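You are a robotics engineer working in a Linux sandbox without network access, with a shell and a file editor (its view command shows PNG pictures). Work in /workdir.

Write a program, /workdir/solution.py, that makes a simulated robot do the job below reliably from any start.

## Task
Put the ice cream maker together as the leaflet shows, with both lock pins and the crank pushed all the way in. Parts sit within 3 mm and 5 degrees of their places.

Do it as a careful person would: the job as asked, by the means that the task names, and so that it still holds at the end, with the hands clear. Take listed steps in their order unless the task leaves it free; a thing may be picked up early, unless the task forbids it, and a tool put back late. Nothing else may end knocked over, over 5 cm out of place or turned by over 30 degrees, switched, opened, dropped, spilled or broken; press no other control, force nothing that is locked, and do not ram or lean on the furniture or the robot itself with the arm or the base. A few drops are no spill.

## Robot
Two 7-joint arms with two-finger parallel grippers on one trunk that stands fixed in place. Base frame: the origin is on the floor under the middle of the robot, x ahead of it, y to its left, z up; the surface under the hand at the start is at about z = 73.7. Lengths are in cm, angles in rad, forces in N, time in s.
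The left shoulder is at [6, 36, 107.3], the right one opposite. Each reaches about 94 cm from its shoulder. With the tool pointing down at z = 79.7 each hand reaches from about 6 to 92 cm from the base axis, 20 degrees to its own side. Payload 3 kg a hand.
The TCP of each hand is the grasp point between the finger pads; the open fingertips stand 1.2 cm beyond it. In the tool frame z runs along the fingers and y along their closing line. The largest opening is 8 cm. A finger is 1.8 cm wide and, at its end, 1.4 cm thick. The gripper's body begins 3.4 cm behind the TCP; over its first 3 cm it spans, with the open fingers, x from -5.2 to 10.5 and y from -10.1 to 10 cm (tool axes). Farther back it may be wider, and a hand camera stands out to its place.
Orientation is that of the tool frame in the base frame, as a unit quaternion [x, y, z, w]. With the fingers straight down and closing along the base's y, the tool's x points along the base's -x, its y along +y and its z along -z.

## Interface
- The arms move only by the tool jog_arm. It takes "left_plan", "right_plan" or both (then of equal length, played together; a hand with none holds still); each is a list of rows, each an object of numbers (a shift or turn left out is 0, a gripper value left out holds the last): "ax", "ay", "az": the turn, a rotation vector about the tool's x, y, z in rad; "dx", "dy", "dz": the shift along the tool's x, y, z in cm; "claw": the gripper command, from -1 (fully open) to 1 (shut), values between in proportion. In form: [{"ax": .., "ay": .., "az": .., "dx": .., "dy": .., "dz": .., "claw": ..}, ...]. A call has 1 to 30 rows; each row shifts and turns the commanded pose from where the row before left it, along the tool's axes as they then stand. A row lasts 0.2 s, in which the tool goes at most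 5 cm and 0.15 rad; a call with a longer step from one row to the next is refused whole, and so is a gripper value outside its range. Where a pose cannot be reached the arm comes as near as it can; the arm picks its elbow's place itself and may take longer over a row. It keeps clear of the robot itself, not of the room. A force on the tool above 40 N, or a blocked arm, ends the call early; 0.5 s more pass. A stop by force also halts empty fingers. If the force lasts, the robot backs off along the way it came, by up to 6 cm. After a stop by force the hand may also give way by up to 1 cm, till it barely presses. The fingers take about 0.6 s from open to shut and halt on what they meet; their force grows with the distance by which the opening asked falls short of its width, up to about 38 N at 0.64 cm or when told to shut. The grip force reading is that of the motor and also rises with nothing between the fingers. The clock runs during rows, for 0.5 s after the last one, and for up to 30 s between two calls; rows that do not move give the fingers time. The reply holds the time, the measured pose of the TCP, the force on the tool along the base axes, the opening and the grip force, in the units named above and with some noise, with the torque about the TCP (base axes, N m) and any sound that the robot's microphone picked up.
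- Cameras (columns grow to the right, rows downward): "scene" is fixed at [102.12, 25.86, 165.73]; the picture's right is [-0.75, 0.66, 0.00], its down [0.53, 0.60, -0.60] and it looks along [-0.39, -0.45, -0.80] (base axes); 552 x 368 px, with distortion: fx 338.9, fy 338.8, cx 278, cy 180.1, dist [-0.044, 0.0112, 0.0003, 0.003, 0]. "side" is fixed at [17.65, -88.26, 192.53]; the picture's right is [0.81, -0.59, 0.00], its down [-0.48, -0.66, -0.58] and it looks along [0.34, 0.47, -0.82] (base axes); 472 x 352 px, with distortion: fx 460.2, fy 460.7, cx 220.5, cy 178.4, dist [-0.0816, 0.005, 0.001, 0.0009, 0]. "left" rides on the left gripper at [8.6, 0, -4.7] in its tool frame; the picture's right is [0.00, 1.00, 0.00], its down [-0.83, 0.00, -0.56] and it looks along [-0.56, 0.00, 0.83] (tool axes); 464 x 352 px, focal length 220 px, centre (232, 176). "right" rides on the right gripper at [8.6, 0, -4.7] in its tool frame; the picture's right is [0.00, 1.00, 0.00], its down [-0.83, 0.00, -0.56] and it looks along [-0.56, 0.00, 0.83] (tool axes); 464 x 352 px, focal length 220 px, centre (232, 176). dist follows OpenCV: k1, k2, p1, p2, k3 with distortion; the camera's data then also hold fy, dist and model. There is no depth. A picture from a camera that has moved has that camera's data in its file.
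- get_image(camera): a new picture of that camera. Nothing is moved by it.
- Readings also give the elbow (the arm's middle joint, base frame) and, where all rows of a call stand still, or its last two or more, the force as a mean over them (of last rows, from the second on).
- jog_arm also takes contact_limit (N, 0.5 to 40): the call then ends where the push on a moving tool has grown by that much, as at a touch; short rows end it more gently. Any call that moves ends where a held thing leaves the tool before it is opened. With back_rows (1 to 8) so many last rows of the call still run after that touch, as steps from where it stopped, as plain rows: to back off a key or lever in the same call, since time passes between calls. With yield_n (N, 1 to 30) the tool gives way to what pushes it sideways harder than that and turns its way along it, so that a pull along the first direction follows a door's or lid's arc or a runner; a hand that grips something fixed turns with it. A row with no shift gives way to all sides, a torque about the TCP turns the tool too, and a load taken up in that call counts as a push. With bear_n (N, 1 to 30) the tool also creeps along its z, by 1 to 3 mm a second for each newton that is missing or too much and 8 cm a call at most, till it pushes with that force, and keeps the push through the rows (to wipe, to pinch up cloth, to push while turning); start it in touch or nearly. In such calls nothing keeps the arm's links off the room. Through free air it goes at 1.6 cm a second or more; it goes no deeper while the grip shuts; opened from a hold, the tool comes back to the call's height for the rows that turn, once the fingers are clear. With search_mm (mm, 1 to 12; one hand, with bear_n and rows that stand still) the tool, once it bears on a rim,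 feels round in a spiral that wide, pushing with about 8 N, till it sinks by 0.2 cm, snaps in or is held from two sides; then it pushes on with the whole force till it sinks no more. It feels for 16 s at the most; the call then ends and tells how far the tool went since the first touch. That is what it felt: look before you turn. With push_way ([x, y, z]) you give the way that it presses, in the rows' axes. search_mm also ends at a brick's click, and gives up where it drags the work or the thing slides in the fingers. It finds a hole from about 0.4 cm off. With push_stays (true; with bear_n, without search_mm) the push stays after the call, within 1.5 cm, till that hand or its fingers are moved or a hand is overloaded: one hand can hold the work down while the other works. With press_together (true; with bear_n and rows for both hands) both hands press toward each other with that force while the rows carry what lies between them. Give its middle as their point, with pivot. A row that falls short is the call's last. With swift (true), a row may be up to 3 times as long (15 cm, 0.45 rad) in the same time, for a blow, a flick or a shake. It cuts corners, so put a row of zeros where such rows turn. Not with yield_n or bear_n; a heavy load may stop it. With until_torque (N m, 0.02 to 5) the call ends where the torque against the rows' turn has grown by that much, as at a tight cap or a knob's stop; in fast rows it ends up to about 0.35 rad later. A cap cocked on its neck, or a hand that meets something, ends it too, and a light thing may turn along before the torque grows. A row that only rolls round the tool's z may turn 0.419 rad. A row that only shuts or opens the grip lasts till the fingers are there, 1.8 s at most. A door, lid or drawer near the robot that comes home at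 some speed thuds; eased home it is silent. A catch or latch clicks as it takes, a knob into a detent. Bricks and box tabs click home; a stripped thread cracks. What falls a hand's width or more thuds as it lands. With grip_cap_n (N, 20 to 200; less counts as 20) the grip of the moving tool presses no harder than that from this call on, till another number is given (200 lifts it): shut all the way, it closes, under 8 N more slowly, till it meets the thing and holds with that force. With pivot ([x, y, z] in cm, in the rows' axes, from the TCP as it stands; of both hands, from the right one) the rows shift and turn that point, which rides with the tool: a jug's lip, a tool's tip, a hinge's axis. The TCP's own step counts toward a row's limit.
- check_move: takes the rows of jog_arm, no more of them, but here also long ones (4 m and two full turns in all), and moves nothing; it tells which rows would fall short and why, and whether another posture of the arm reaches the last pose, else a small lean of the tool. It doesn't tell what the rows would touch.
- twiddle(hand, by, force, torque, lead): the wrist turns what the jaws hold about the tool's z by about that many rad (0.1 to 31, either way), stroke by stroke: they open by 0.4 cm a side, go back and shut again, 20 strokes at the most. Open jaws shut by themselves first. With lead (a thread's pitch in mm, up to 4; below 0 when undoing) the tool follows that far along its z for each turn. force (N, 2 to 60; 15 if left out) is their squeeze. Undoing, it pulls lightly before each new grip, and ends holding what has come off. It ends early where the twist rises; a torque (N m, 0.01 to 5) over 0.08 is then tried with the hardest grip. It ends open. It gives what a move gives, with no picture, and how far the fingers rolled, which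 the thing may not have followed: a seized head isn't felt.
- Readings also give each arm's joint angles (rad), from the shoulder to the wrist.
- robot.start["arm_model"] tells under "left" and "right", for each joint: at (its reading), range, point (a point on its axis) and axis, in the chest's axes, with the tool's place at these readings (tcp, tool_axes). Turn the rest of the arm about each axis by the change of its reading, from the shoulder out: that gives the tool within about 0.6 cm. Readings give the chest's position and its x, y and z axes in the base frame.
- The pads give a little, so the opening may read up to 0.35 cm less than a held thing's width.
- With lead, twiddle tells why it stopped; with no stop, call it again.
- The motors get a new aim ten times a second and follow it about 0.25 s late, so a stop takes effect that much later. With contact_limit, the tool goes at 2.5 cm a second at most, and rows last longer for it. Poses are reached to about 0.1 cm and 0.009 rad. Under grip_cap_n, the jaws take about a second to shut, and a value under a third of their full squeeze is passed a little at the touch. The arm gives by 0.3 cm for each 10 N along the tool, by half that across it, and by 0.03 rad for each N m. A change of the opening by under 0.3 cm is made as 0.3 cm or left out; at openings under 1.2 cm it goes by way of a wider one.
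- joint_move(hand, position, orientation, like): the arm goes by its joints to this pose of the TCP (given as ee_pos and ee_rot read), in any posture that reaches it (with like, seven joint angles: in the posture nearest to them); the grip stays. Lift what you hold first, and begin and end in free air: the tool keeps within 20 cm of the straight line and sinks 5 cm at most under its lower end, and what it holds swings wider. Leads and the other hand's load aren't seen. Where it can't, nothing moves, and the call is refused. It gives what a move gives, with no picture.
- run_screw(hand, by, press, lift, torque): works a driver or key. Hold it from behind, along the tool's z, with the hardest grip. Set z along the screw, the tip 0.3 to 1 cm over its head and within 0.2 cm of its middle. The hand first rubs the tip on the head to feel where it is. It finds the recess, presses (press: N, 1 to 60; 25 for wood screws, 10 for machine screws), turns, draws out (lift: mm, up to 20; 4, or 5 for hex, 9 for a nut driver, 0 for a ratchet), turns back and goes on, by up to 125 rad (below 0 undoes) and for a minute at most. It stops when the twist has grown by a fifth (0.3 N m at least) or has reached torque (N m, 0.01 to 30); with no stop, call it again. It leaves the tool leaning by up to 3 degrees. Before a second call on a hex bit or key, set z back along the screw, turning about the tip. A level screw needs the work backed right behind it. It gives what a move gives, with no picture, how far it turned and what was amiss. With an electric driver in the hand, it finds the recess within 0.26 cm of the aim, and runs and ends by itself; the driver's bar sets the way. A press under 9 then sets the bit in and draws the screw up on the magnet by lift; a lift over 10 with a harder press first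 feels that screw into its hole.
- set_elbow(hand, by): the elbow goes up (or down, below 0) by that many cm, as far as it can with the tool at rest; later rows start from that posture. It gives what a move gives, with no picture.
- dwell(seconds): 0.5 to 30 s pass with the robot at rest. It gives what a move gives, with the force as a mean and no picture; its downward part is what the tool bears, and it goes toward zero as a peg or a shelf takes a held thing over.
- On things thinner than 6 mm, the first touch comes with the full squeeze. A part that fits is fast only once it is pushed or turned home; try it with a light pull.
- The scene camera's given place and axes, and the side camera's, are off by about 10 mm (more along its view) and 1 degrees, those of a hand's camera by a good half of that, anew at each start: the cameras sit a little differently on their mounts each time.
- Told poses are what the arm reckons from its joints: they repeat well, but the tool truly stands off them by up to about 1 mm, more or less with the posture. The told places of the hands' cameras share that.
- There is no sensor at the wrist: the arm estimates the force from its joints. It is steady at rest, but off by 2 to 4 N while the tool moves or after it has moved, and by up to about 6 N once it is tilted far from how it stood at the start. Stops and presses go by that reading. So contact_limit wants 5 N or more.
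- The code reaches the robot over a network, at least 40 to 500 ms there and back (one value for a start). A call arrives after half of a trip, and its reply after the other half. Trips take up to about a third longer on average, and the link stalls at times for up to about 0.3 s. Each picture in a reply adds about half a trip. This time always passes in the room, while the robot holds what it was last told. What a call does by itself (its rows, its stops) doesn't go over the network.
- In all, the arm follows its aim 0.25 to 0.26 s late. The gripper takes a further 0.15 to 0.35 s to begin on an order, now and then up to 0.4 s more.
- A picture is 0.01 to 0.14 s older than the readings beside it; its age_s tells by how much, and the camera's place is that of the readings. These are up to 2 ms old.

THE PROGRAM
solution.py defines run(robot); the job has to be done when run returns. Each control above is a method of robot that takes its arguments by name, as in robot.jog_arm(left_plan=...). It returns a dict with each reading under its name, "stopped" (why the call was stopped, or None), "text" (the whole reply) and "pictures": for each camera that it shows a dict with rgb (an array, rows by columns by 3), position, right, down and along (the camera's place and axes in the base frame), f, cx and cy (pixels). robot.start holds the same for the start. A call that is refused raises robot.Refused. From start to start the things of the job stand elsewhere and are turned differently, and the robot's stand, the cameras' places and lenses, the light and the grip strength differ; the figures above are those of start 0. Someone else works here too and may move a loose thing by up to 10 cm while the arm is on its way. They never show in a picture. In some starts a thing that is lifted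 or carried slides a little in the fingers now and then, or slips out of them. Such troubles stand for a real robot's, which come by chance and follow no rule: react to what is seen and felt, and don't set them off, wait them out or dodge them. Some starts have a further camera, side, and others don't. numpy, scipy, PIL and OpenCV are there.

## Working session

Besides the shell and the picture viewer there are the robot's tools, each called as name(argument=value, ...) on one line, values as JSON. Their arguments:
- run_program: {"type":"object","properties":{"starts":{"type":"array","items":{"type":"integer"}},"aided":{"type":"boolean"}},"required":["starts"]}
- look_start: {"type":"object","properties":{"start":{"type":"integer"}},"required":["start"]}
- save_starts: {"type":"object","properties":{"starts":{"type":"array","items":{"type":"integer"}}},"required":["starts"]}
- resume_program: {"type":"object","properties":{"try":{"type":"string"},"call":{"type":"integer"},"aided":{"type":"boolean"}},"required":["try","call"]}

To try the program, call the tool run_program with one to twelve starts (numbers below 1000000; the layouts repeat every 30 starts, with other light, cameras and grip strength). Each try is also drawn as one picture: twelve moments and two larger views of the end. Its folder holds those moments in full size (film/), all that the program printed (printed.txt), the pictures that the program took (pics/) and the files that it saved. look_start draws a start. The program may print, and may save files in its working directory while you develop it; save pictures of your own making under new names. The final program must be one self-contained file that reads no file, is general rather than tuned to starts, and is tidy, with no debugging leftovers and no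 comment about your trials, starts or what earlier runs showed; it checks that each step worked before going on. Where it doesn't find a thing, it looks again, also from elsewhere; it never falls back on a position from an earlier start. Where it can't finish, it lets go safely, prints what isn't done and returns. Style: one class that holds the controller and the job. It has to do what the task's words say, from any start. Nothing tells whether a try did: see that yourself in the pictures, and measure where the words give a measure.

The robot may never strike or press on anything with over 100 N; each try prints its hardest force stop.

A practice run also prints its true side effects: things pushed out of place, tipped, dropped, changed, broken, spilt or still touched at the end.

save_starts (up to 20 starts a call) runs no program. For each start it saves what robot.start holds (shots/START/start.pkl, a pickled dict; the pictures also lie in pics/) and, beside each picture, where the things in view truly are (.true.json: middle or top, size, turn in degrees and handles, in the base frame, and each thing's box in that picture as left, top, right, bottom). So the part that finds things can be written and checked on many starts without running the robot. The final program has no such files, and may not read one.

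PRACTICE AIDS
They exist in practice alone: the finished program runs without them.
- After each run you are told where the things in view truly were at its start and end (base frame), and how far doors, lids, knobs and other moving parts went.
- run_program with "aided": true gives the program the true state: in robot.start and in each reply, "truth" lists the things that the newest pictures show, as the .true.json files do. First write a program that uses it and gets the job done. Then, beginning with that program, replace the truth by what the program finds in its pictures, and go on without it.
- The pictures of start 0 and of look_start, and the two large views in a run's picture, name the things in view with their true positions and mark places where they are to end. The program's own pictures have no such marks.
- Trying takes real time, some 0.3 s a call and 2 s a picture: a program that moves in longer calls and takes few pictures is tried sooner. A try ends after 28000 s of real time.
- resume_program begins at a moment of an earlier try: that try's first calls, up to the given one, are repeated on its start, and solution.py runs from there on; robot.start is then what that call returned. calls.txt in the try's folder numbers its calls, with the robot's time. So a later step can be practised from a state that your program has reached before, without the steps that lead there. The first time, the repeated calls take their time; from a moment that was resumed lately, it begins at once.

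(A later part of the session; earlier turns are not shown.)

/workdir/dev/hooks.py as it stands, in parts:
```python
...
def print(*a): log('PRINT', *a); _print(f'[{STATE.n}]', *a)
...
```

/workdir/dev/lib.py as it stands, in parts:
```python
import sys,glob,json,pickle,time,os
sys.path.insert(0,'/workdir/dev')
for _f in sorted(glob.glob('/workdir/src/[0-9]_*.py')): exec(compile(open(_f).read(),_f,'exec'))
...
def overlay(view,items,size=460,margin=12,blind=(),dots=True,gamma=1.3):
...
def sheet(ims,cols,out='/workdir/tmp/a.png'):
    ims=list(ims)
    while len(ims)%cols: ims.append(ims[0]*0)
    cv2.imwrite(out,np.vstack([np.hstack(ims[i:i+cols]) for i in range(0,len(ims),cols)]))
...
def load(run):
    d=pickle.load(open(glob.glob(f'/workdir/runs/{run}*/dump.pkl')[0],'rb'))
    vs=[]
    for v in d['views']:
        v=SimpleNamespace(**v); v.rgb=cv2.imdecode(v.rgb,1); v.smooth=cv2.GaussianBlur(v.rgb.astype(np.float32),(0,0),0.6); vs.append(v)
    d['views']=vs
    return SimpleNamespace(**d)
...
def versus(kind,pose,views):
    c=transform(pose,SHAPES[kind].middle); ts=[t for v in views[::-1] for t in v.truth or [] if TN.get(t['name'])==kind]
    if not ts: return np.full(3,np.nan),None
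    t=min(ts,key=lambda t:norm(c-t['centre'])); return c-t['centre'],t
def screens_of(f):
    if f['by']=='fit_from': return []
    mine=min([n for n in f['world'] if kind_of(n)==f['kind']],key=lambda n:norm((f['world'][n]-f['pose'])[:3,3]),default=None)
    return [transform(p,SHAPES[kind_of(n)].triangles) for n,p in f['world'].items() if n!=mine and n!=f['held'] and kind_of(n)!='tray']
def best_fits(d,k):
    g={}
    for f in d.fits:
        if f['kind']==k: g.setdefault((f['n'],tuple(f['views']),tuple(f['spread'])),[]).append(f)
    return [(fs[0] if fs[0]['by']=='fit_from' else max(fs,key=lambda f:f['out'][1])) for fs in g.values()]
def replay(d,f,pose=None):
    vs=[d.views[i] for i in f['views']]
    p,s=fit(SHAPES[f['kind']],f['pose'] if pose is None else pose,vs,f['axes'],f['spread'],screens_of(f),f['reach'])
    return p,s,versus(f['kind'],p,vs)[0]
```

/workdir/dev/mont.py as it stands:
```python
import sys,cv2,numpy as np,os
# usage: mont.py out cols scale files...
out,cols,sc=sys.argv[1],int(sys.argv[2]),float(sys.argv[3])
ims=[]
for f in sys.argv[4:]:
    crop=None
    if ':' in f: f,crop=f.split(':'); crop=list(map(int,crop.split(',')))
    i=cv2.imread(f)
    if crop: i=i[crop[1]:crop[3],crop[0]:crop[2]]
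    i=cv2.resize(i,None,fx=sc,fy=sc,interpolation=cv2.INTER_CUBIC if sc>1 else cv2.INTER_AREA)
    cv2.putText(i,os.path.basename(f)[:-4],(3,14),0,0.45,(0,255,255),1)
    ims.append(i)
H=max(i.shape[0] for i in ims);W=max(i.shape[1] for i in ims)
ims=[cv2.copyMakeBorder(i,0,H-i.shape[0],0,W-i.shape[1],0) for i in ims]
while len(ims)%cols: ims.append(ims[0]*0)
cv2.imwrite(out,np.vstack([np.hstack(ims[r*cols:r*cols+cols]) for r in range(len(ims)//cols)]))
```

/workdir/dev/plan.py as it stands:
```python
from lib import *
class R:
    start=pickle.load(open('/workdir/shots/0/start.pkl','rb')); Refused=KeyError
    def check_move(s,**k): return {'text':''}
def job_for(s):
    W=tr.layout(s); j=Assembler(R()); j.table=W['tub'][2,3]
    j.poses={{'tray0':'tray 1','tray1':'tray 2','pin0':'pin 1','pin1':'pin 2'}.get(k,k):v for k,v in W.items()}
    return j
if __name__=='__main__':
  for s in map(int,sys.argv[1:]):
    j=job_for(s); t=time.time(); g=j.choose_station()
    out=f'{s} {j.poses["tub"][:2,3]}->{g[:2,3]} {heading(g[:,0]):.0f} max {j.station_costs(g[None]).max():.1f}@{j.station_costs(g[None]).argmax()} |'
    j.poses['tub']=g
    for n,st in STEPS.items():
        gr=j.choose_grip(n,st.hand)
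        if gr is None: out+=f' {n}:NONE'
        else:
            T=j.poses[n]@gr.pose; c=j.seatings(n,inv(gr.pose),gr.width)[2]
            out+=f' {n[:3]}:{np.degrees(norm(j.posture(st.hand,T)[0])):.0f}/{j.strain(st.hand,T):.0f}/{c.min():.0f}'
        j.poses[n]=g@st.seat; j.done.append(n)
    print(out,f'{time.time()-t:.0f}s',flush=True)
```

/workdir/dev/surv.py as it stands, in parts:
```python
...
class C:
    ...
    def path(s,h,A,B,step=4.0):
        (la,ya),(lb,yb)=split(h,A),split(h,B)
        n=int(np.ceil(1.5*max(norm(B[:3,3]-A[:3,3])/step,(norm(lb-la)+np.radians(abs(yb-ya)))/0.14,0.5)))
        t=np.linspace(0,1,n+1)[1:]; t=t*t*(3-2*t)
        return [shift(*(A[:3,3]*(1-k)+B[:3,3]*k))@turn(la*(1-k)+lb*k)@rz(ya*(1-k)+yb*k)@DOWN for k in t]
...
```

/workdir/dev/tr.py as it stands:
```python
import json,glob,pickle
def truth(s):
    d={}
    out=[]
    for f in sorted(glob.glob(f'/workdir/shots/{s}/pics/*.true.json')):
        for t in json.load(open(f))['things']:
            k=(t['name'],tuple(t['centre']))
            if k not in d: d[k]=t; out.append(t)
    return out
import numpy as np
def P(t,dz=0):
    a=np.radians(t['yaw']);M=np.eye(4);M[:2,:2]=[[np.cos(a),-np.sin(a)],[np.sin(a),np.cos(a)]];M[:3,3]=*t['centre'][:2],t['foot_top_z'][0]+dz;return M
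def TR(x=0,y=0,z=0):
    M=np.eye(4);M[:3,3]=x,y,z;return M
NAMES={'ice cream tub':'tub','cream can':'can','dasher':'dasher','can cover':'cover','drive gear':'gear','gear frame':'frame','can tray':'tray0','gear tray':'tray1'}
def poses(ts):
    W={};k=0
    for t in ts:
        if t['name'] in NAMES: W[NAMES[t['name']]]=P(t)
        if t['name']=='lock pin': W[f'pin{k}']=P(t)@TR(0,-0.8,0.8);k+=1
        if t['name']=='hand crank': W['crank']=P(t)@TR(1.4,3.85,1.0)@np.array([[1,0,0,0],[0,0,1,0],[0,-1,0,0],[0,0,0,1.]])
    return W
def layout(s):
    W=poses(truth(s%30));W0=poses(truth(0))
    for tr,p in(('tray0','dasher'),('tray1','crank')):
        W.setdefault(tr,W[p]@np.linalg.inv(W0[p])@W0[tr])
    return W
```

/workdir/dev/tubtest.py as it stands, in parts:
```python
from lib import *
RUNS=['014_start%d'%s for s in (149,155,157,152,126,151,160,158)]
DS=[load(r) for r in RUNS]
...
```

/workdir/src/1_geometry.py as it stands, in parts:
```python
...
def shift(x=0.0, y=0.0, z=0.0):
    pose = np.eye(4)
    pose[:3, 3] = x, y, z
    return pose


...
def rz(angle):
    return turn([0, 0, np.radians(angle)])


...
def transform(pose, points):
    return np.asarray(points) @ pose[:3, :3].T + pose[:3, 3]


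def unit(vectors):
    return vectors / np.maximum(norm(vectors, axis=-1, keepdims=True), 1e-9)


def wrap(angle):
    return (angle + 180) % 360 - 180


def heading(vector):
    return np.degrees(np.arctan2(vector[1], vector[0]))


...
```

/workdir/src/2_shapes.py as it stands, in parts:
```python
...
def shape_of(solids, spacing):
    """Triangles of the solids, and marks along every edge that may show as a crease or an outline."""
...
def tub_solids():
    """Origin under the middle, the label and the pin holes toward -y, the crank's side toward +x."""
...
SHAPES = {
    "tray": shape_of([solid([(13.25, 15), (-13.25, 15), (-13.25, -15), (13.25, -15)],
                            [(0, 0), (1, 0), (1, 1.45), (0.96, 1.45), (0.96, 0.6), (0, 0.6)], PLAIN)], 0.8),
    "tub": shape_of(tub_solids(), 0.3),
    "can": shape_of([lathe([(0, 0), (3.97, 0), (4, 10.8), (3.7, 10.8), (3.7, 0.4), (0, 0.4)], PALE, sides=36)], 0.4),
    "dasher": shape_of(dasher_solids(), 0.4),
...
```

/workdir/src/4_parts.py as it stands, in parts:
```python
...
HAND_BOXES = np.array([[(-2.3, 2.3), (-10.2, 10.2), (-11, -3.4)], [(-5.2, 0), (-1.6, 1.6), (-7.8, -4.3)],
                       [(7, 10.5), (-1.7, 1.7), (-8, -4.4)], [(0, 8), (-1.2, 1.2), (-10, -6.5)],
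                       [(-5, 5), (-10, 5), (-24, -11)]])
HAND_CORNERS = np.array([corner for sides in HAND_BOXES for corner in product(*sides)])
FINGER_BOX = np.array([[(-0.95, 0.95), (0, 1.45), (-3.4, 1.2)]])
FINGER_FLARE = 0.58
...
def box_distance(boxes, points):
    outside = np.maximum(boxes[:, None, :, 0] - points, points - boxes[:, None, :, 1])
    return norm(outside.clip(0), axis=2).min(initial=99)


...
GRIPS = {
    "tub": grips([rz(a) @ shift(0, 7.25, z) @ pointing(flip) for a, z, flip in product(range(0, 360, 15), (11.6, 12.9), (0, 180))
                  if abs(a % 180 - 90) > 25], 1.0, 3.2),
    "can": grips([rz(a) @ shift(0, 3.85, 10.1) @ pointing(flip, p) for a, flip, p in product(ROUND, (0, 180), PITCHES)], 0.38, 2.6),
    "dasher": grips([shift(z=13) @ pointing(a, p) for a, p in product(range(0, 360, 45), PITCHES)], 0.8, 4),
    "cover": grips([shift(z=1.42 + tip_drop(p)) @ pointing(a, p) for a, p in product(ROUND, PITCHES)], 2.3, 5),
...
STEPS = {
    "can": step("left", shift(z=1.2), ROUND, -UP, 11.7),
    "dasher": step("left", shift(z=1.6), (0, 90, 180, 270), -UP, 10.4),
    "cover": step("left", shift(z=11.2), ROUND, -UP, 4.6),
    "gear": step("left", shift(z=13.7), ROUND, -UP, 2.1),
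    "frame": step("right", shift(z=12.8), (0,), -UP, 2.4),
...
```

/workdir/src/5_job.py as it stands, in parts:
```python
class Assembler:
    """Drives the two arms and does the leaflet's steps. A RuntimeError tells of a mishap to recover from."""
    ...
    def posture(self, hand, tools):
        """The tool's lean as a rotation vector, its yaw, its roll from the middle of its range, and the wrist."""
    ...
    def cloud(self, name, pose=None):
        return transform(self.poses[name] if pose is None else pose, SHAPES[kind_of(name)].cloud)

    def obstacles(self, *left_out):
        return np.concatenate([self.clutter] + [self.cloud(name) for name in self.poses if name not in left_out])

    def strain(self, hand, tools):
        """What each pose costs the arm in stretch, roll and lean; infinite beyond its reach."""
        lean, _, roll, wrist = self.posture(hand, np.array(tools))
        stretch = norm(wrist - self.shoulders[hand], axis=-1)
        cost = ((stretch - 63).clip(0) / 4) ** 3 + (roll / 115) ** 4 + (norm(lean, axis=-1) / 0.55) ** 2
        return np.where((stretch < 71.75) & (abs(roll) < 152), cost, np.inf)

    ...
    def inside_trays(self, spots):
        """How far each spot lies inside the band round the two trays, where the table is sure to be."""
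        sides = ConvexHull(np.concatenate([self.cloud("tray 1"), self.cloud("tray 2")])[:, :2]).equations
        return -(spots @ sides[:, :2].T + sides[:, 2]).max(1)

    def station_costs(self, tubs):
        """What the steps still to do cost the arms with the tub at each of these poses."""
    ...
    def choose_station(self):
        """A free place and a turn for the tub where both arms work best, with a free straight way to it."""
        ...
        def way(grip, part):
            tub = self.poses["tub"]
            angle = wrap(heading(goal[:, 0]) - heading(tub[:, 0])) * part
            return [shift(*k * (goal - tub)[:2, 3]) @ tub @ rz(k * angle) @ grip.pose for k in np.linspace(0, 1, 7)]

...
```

```bash
cd /workdir/dev; export OMP_NUM_THREADS=1 OPENBLAS_NUM_THREADS=1; cat > /tmp/a.py <<'E'
import sys; sys.path.insert(0,'/workdir/dev')
from lib import *
T=tub_solids(); SHAPES['b1']=shape_of(T[2:8],0.15); SHAPES['b2']=shape_of(T[8:],0.15); ims=[]
for r in ('155','157'):
    d=load('014_start'+r)
    for f in best_fits(d,'tub'):
        if f['out'][1]<0.3 or f['n']==30 or f['reach']==5: continue
        vs=[d.views[i] for i in f['views']]
        p,s,e=replay(d,f); t=versus('tub',p,vs)[1]
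        p2,s2,e2=max([replay(d,f,p@shift(0,y,z)@rz(a)) for y,z,a in ((0,0,0),(.2,0,0),(-.2,0,0),(0,.2,0),(0,0,1.2),(0,0,-1.2))],key=lambda x:x[1])
        print(r,f['n'],len(vs),f['held'],f'{s:.2f}',e@p[:3,:3],round(wrap(heading(p[:,0])-t['yaw']),1),f'| {s2:.2f}',e2@p[:3,:3],round(wrap(heading(p2[:,0])-t['yaw']),1))
        if (r,f['n']) in (('157',177),('155',268)):
            for v in vs: ims+=[overlay(v,[(b,p2)],blind=screens_of(f),gamma=1.6,size=345) for b in ('b1','b2')]
sheet(ims,4)
E
python3 /tmp/a.py
```

```text
155 35 1 None 0.35 [-0.04 -0.04 -0.02] 0.6 | 0.35 [-0.04 -0.03 -0.03] 0.6
155 37 1 None 0.39 [ 0.03 -0.08  0.02] 1.0 | 0.39 [ 0.03 -0.09  0.03] 1.0
155 52 2 None 0.37 [ 0.05  0.04 -0.07] 0.7 | 0.37 [ 0.05  0.04 -0.06] 0.8
155 68 2 None 0.40 [ 0.06 -0.04 -0.13] 0.1 | 0.40 [ 0.06 -0.04 -0.14] 0.1
155 94 2 can 0.37 [-0.    0.03 -0.  ] 0.7 | 0.38 [-0.04  0.12  0.21] 0.1
155 108 2 None 0.35 [ 0.04  0.03 -0.05] 0.8 | 0.35 [ 0.04  0.03 -0.06] 0.7
155 129 2 dasher 0.40 [ 0.04  0.04 -0.01] 0.9 | 0.40 [ 0.04  0.04 -0.01] 0.9
155 142 2 None 0.35 [ 0.05 -0.01 -0.07] 0.2 | 0.35 [ 0.05 -0.01 -0.08] 0.2
155 163 2 cover 0.33 [0.05 0.01 0.  ] 0.6 | 0.33 [0.05 0.01 0.  ] 0.6
155 174 2 None 0.35 [ 0.05 -0.01 -0.07] 0.2 | 0.36 [ 0.04  0.   -0.07] 0.4
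155 195 2 gear 0.37 [ 0.06  0.06 -0.01] 0.8 | 0.37 [ 0.05 -0.02 -0.03] 0.1
155 209 2 None 0.36 [ 0.04 -0.01 -0.08] 0.5 | 0.36 [ 0.04 -0.01 -0.09] 0.5
155 231 2 frame 0.35 [0.09 0.04 0.04] -0.5 | 0.35 [0.1  0.05 0.22] -0.6
155 244 2 None 0.33 [ 0.06 -0.    0.04] -0.3 | 0.33 [0.05 0.   0.03] -0.3
155 268 2 pin 1 0.40 [ 0.07  0.28 -0.13] -0.1 | 0.40 [ 0.07  0.29 -0.15] -0.1
155 272 1 pin 1 0.52 [ 0.06 -0.07 -0.08] 0.1 | 0.52 [ 0.06 -0.07 -0.08] 0.2
155 279 2 pin 1 0.37 [-0.01 -0.04  0.01] -0.9 | 0.39 [ 0.02 -0.05  0.06] -0.5
155 296 2 None 0.35 [ 0.    0.04 -0.08] -0.5 | 0.36 [ 0.    0.12 -0.07] 0.3
155 324 2 None 0.36 [ 0.01  0.06 -0.03] -0.5 | 0.36 [ 0.01  0.06 -0.03] -0.5
157 35 1 None 0.28 [-0.04  0.03 -0.08] -0.6 | 0.30 [ 0.18  0.08 -0.18] -0.5
157 37 1 None 0.33 [-0.04  0.02 -0.07] -0.5 | 0.33 [-0.04  0.02 -0.06] -0.5
157 48 2 None 0.38 [-0.01 -0.14 -0.09] 0.3 | 0.38 [-0.01 -0.14 -0.12] 0.3
157 71 2 can 0.37 [ 0.02 -0.06 -0.14] 0.3 | 0.38 [ 0.02 -0.06 -0.25] 0.2
157 85 2 None 0.38 [ 0.02 -0.08 -0.14] 0.3 | 0.38 [ 0.03 -0.08 -0.15] 0.3
157 108 2 dasher 0.38 [-0.03  0.   -0.05] -0.5 | 0.38 [-0.03  0.01 -0.03] -0.5
157 120 2 None 0.36 [ 0.02  0.   -0.15] 1.0 | 0.36 [ 0.02  0.   -0.16] 1.0
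157 143 2 cover 0.37 [ 0.   -0.   -0.05] -0.4 | 0.38 [ 0.    0.   -0.03] -0.5
157 156 2 None 0.36 [ 0.01  0.   -0.15] 1.0 | 0.36 [ 0.02  0.01 -0.16] 1.0
157 177 2 gear 0.35 [-0.03  0.04 -0.12] -0.1 | 0.37 [-0.02 -0.01 -0.13] 0.7
157 190 2 None 0.40 [ 0.01 -0.09 -0.13] 0.4 | 0.40 [ 0.01 -0.09 -0.14] 0.4
157 212 2 frame 0.40 [ 0.01 -0.12 -0.14] 0.6 | 0.42 [-0.01 -0.24 -0.12] 1.4
157 226 2 None 0.33 [ 0.02  0.01 -0.09] 0.4 | 0.34 [ 0.03  0.15 -0.12] 1.1
157 247 2 None 0.33 [ 0.06  0.23 -0.19] 0.7 | 0.35 [ 0.07  0.33 -0.25] 2.0
157 262 2 None 0.37 [ 0.07  0.28 -0.27] 0.8 | 0.36 [ 0.07  0.28 -0.27] 0.8
157 273 2 None 0.35 [ 0.06  0.22 -0.19] 0.6 | 0.35 [ 0.05  0.32 -0.2 ] 2.2
```

View /workdir/tmp/a.png

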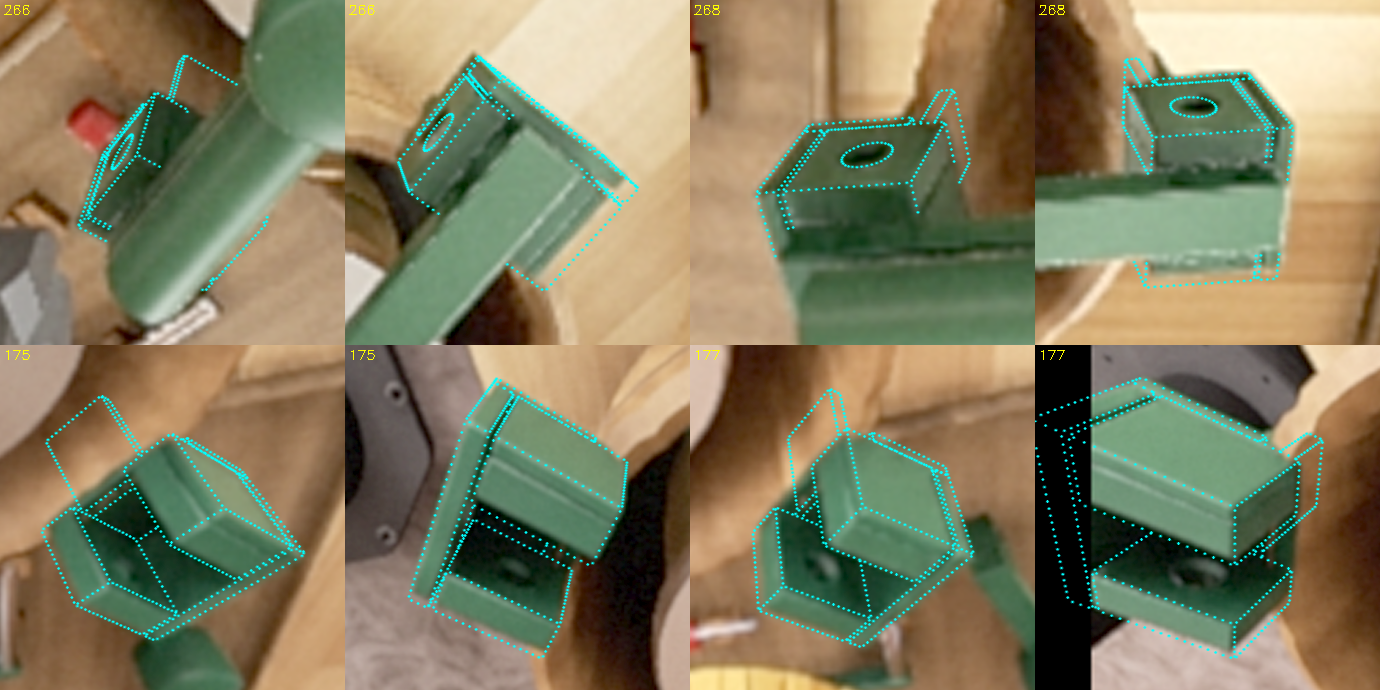

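```bash
cd /workdir/dev; export OMP_NUM_THREADS=1 OPENBLAS_NUM_THREADS=1; cat >> plan.py <<'E'
def job_at(run,n,done=0):
    d=load(run); f=[f for f in d.fits if f['n']>=n][0]; j=Assembler(R()); j.poses=dict(f['world']); j.table=d.table; j.clutter=d.clutter; j.done=list(STEPS)[:done]; j.d=d
    return j
def why(j,hand,T,opening,others,own):
    ev=np.concatenate([others,own]); L=transform(inv(T),ev); near=transform(inv(T),others); near[:,1]=abs(near[:,1])-opening/2-FINGER_FLARE*(-0.3-near[:,2]).clip(0)
    w=j.posture(hand,T)[3]; al=unit(j.shoulders[hand]-w); fo=norm(ev-w-((ev-w)@al).clip(0)[:,None]*al,axis=1).min()
    return f'strain {j.strain(hand,T):.1f} roll {j.posture(hand,T)[2]:.0f} stretch {norm(w-j.shoulders[hand]):.1f} boxes {np.round([box_distance(b[None],L) for b in HAND_BOXES],1)} fing {box_distance(FINGER_BOX,near):.2f} fore {fo:.0f} low {transform(T,HAND_CORNERS)[:,2].min()-j.table:.1f}'
E
cat > /tmp/a.py <<'E'
import sys; sys.path.insert(0,'/workdir/dev')
from plan import *
for r in ('154','160'):
    j=job_at('014_start'+r,31); here=j.poses['tub'][:2,3]
    spots = here + np.array(list(product(np.arange(-30, 12, 1.5), np.arange(-21, 22, 1.5))))
    low = cKDTree(j.obstacles("tub")[:, :2]); way = np.min([low.query(here + k * (spots - here))[0] for k in np.linspace(0, 1, 12)], axis=0)
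    ok=(j.inside_trays(spots)>5.5)&(spots[:,0]<72)
    print(r,low.query(here)[0],low.query(spots[ok])[0].max(),way[ok].max(),j.choose_station()[:2,3],j.station_costs(j.poses['tub'][None]))
j=job_at('014_start126',229,5)
for g in GRIPS['pin']: print(why(j,'right',j.poses['pin 1']@g.pose,g.opening,j.obstacles('pin 1'),j.cloud('pin 1')))
j=job_at('014_start151',262,5); print()
for b in STEPS['pin 1'].braces[::2]: print(why(j,'left',j.poses['tub']@b,0,j.obstacles('pin 1','tub'),j.cloud('tub')))
for s in range(30):
    j=job_for(s); a,b=j.cloud('tray 1')[:,:2],j.cloud('tray 2')[:,:2]; print(s,round(cKDTree(a).query(b)[0].min(),1),end='; ')
E
python3 /tmp/a.py; python3 mont.py ../tmp/a.png 2 1.2 ../runs/014_start{154,160,126,157}/pics/000_scene.png
```

```text
154 3.1540373261962267 10.609949194390506 2.320336582646547 [81.47 12.74] [[50.    0.97  0.97  0.97  0.97 50.   50.   50.    8.75  4.45  1.17  1.62 50.   50.    0.68]]
160 3.0216675013292456 12.706372657507172 3.0216675013292456 [79.34 14.25] [[50.    0.79  0.79  0.79  0.79 50.   50.   50.    1.8   8.87  8.49  1.61 50.   50.    0.95]]
strain 0.2 roll -72 stretch 55.6 boxes [0.1 4.  5.9 6.2 5.2] fing 0.82 fore 18 low 5.3
strain 0.8 roll 108 stretch 55.6 boxes [0.1 4.  4.8 6.2 0.2] fing 0.82 fore 18 low 5.3
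strain 0.3 roll -72 stretch 52.9 boxes [0.1 4.2 5.4 6.4 5.3] fing 0.82 fore 19 low 4.4
strain 0.9 roll 108 stretch 52.9 boxes [0.1 4.2 6.2 6.4 0.5] fing 0.82 fore 19 low 5.0
strain 0.6 roll -72 stretch 50.8 boxes [0.1 4.3 5.  6.  5.3] fing 0.82 fore 20 low 2.5
strain 1.2 roll 108 stretch 50.8 boxes [0.1 3.7 7.  6.5 0.5] fing 0.82 fore 20 low 4.3
strain 0.8 roll -72 stretch 50.0 boxes [0.1 4.3 4.8 5.7 5.3] fing 0.82 fore 20 low 1.6
strain 1.5 roll 108 stretch 50.0 boxes [0.1 3.4 7.4 6.5 0.5] fing 0.82 fore 20 low 3.8
strain 1.1 roll -72 stretch 49.4 boxes [0.2 4.4 4.6 5.3 5.4] fing 0.82 fore 20 low 0.6
strain 1.7 roll 108 stretch 49.4 boxes [0.2 3.1 7.7 6.5 0.6] fing 0.82 fore 20 low 3.2

strain inf roll -61 stretch 83.0 boxes [ 3.2  3.7  5.5  6.6 10.3] fing 1.29 fore 16 low 10.2
strain inf roll -66 stretch 78.8 boxes [ 3.1  3.4  5.4  6.6 10.1] fing 1.29 fore 17 low 10.7
strain inf roll -72 stretch 74.6 boxes [2.  3.3 5.4 6.4 9. ] fing 1.30 fore 17 low 11.0
strain 9.6 roll -78 stretch 70.9 boxes [0.2 2.8 5.5 5.8 7.4] fing 1.29 fore 16 low 10.7
strain 4.3 roll -83 stretch 67.7 boxes [0.  2.  5.7 5.  5.5] fing 1.28 fore 15 low 10.2
strain inf roll -58 stretch 83.6 boxes [ 3.4  4.3  4.7  6.3 10.6] fing 1.29 fore 15 low 8.8
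strain inf roll -65 stretch 80.0 boxes [3.  4.  4.8 6.1 9.8] fing 1.30 fore 16 low 8.7
strain inf roll -72 stretch 76.6 boxes [1.6 4.  5.1 5.7 8.6] fing 1.31 fore 16 low 8.9
strain inf roll -79 stretch 73.4 boxes [0.  3.5 5.5 5.3 7.1] fing 1.30 fore 16 low 8.7
strain 10.8 roll -86 stretch 70.8 boxes [0.  3.  6.  4.7 5.4] fing 1.28 fore 15 low 8.8
0 29.8; 1 31.6; 2 31.5; 3 32.5; 4 30.7; 5 34.2; 6 32.2; 7 33.9; 8 34.3; 9 31.7; 10 36.0; 11 32.0; 12 32.6; 13 35.9; 14 36.3; 15 32.4; 16 33.6; 17 32.5; 18 32.4; 19 33.8; 20 29.7; 21 37.6; 22 30.9; 23 29.1; 24 33.1; 25 30.7; 26 29.1; 27 32.4; 28 34.6; 29 36.1; 
```

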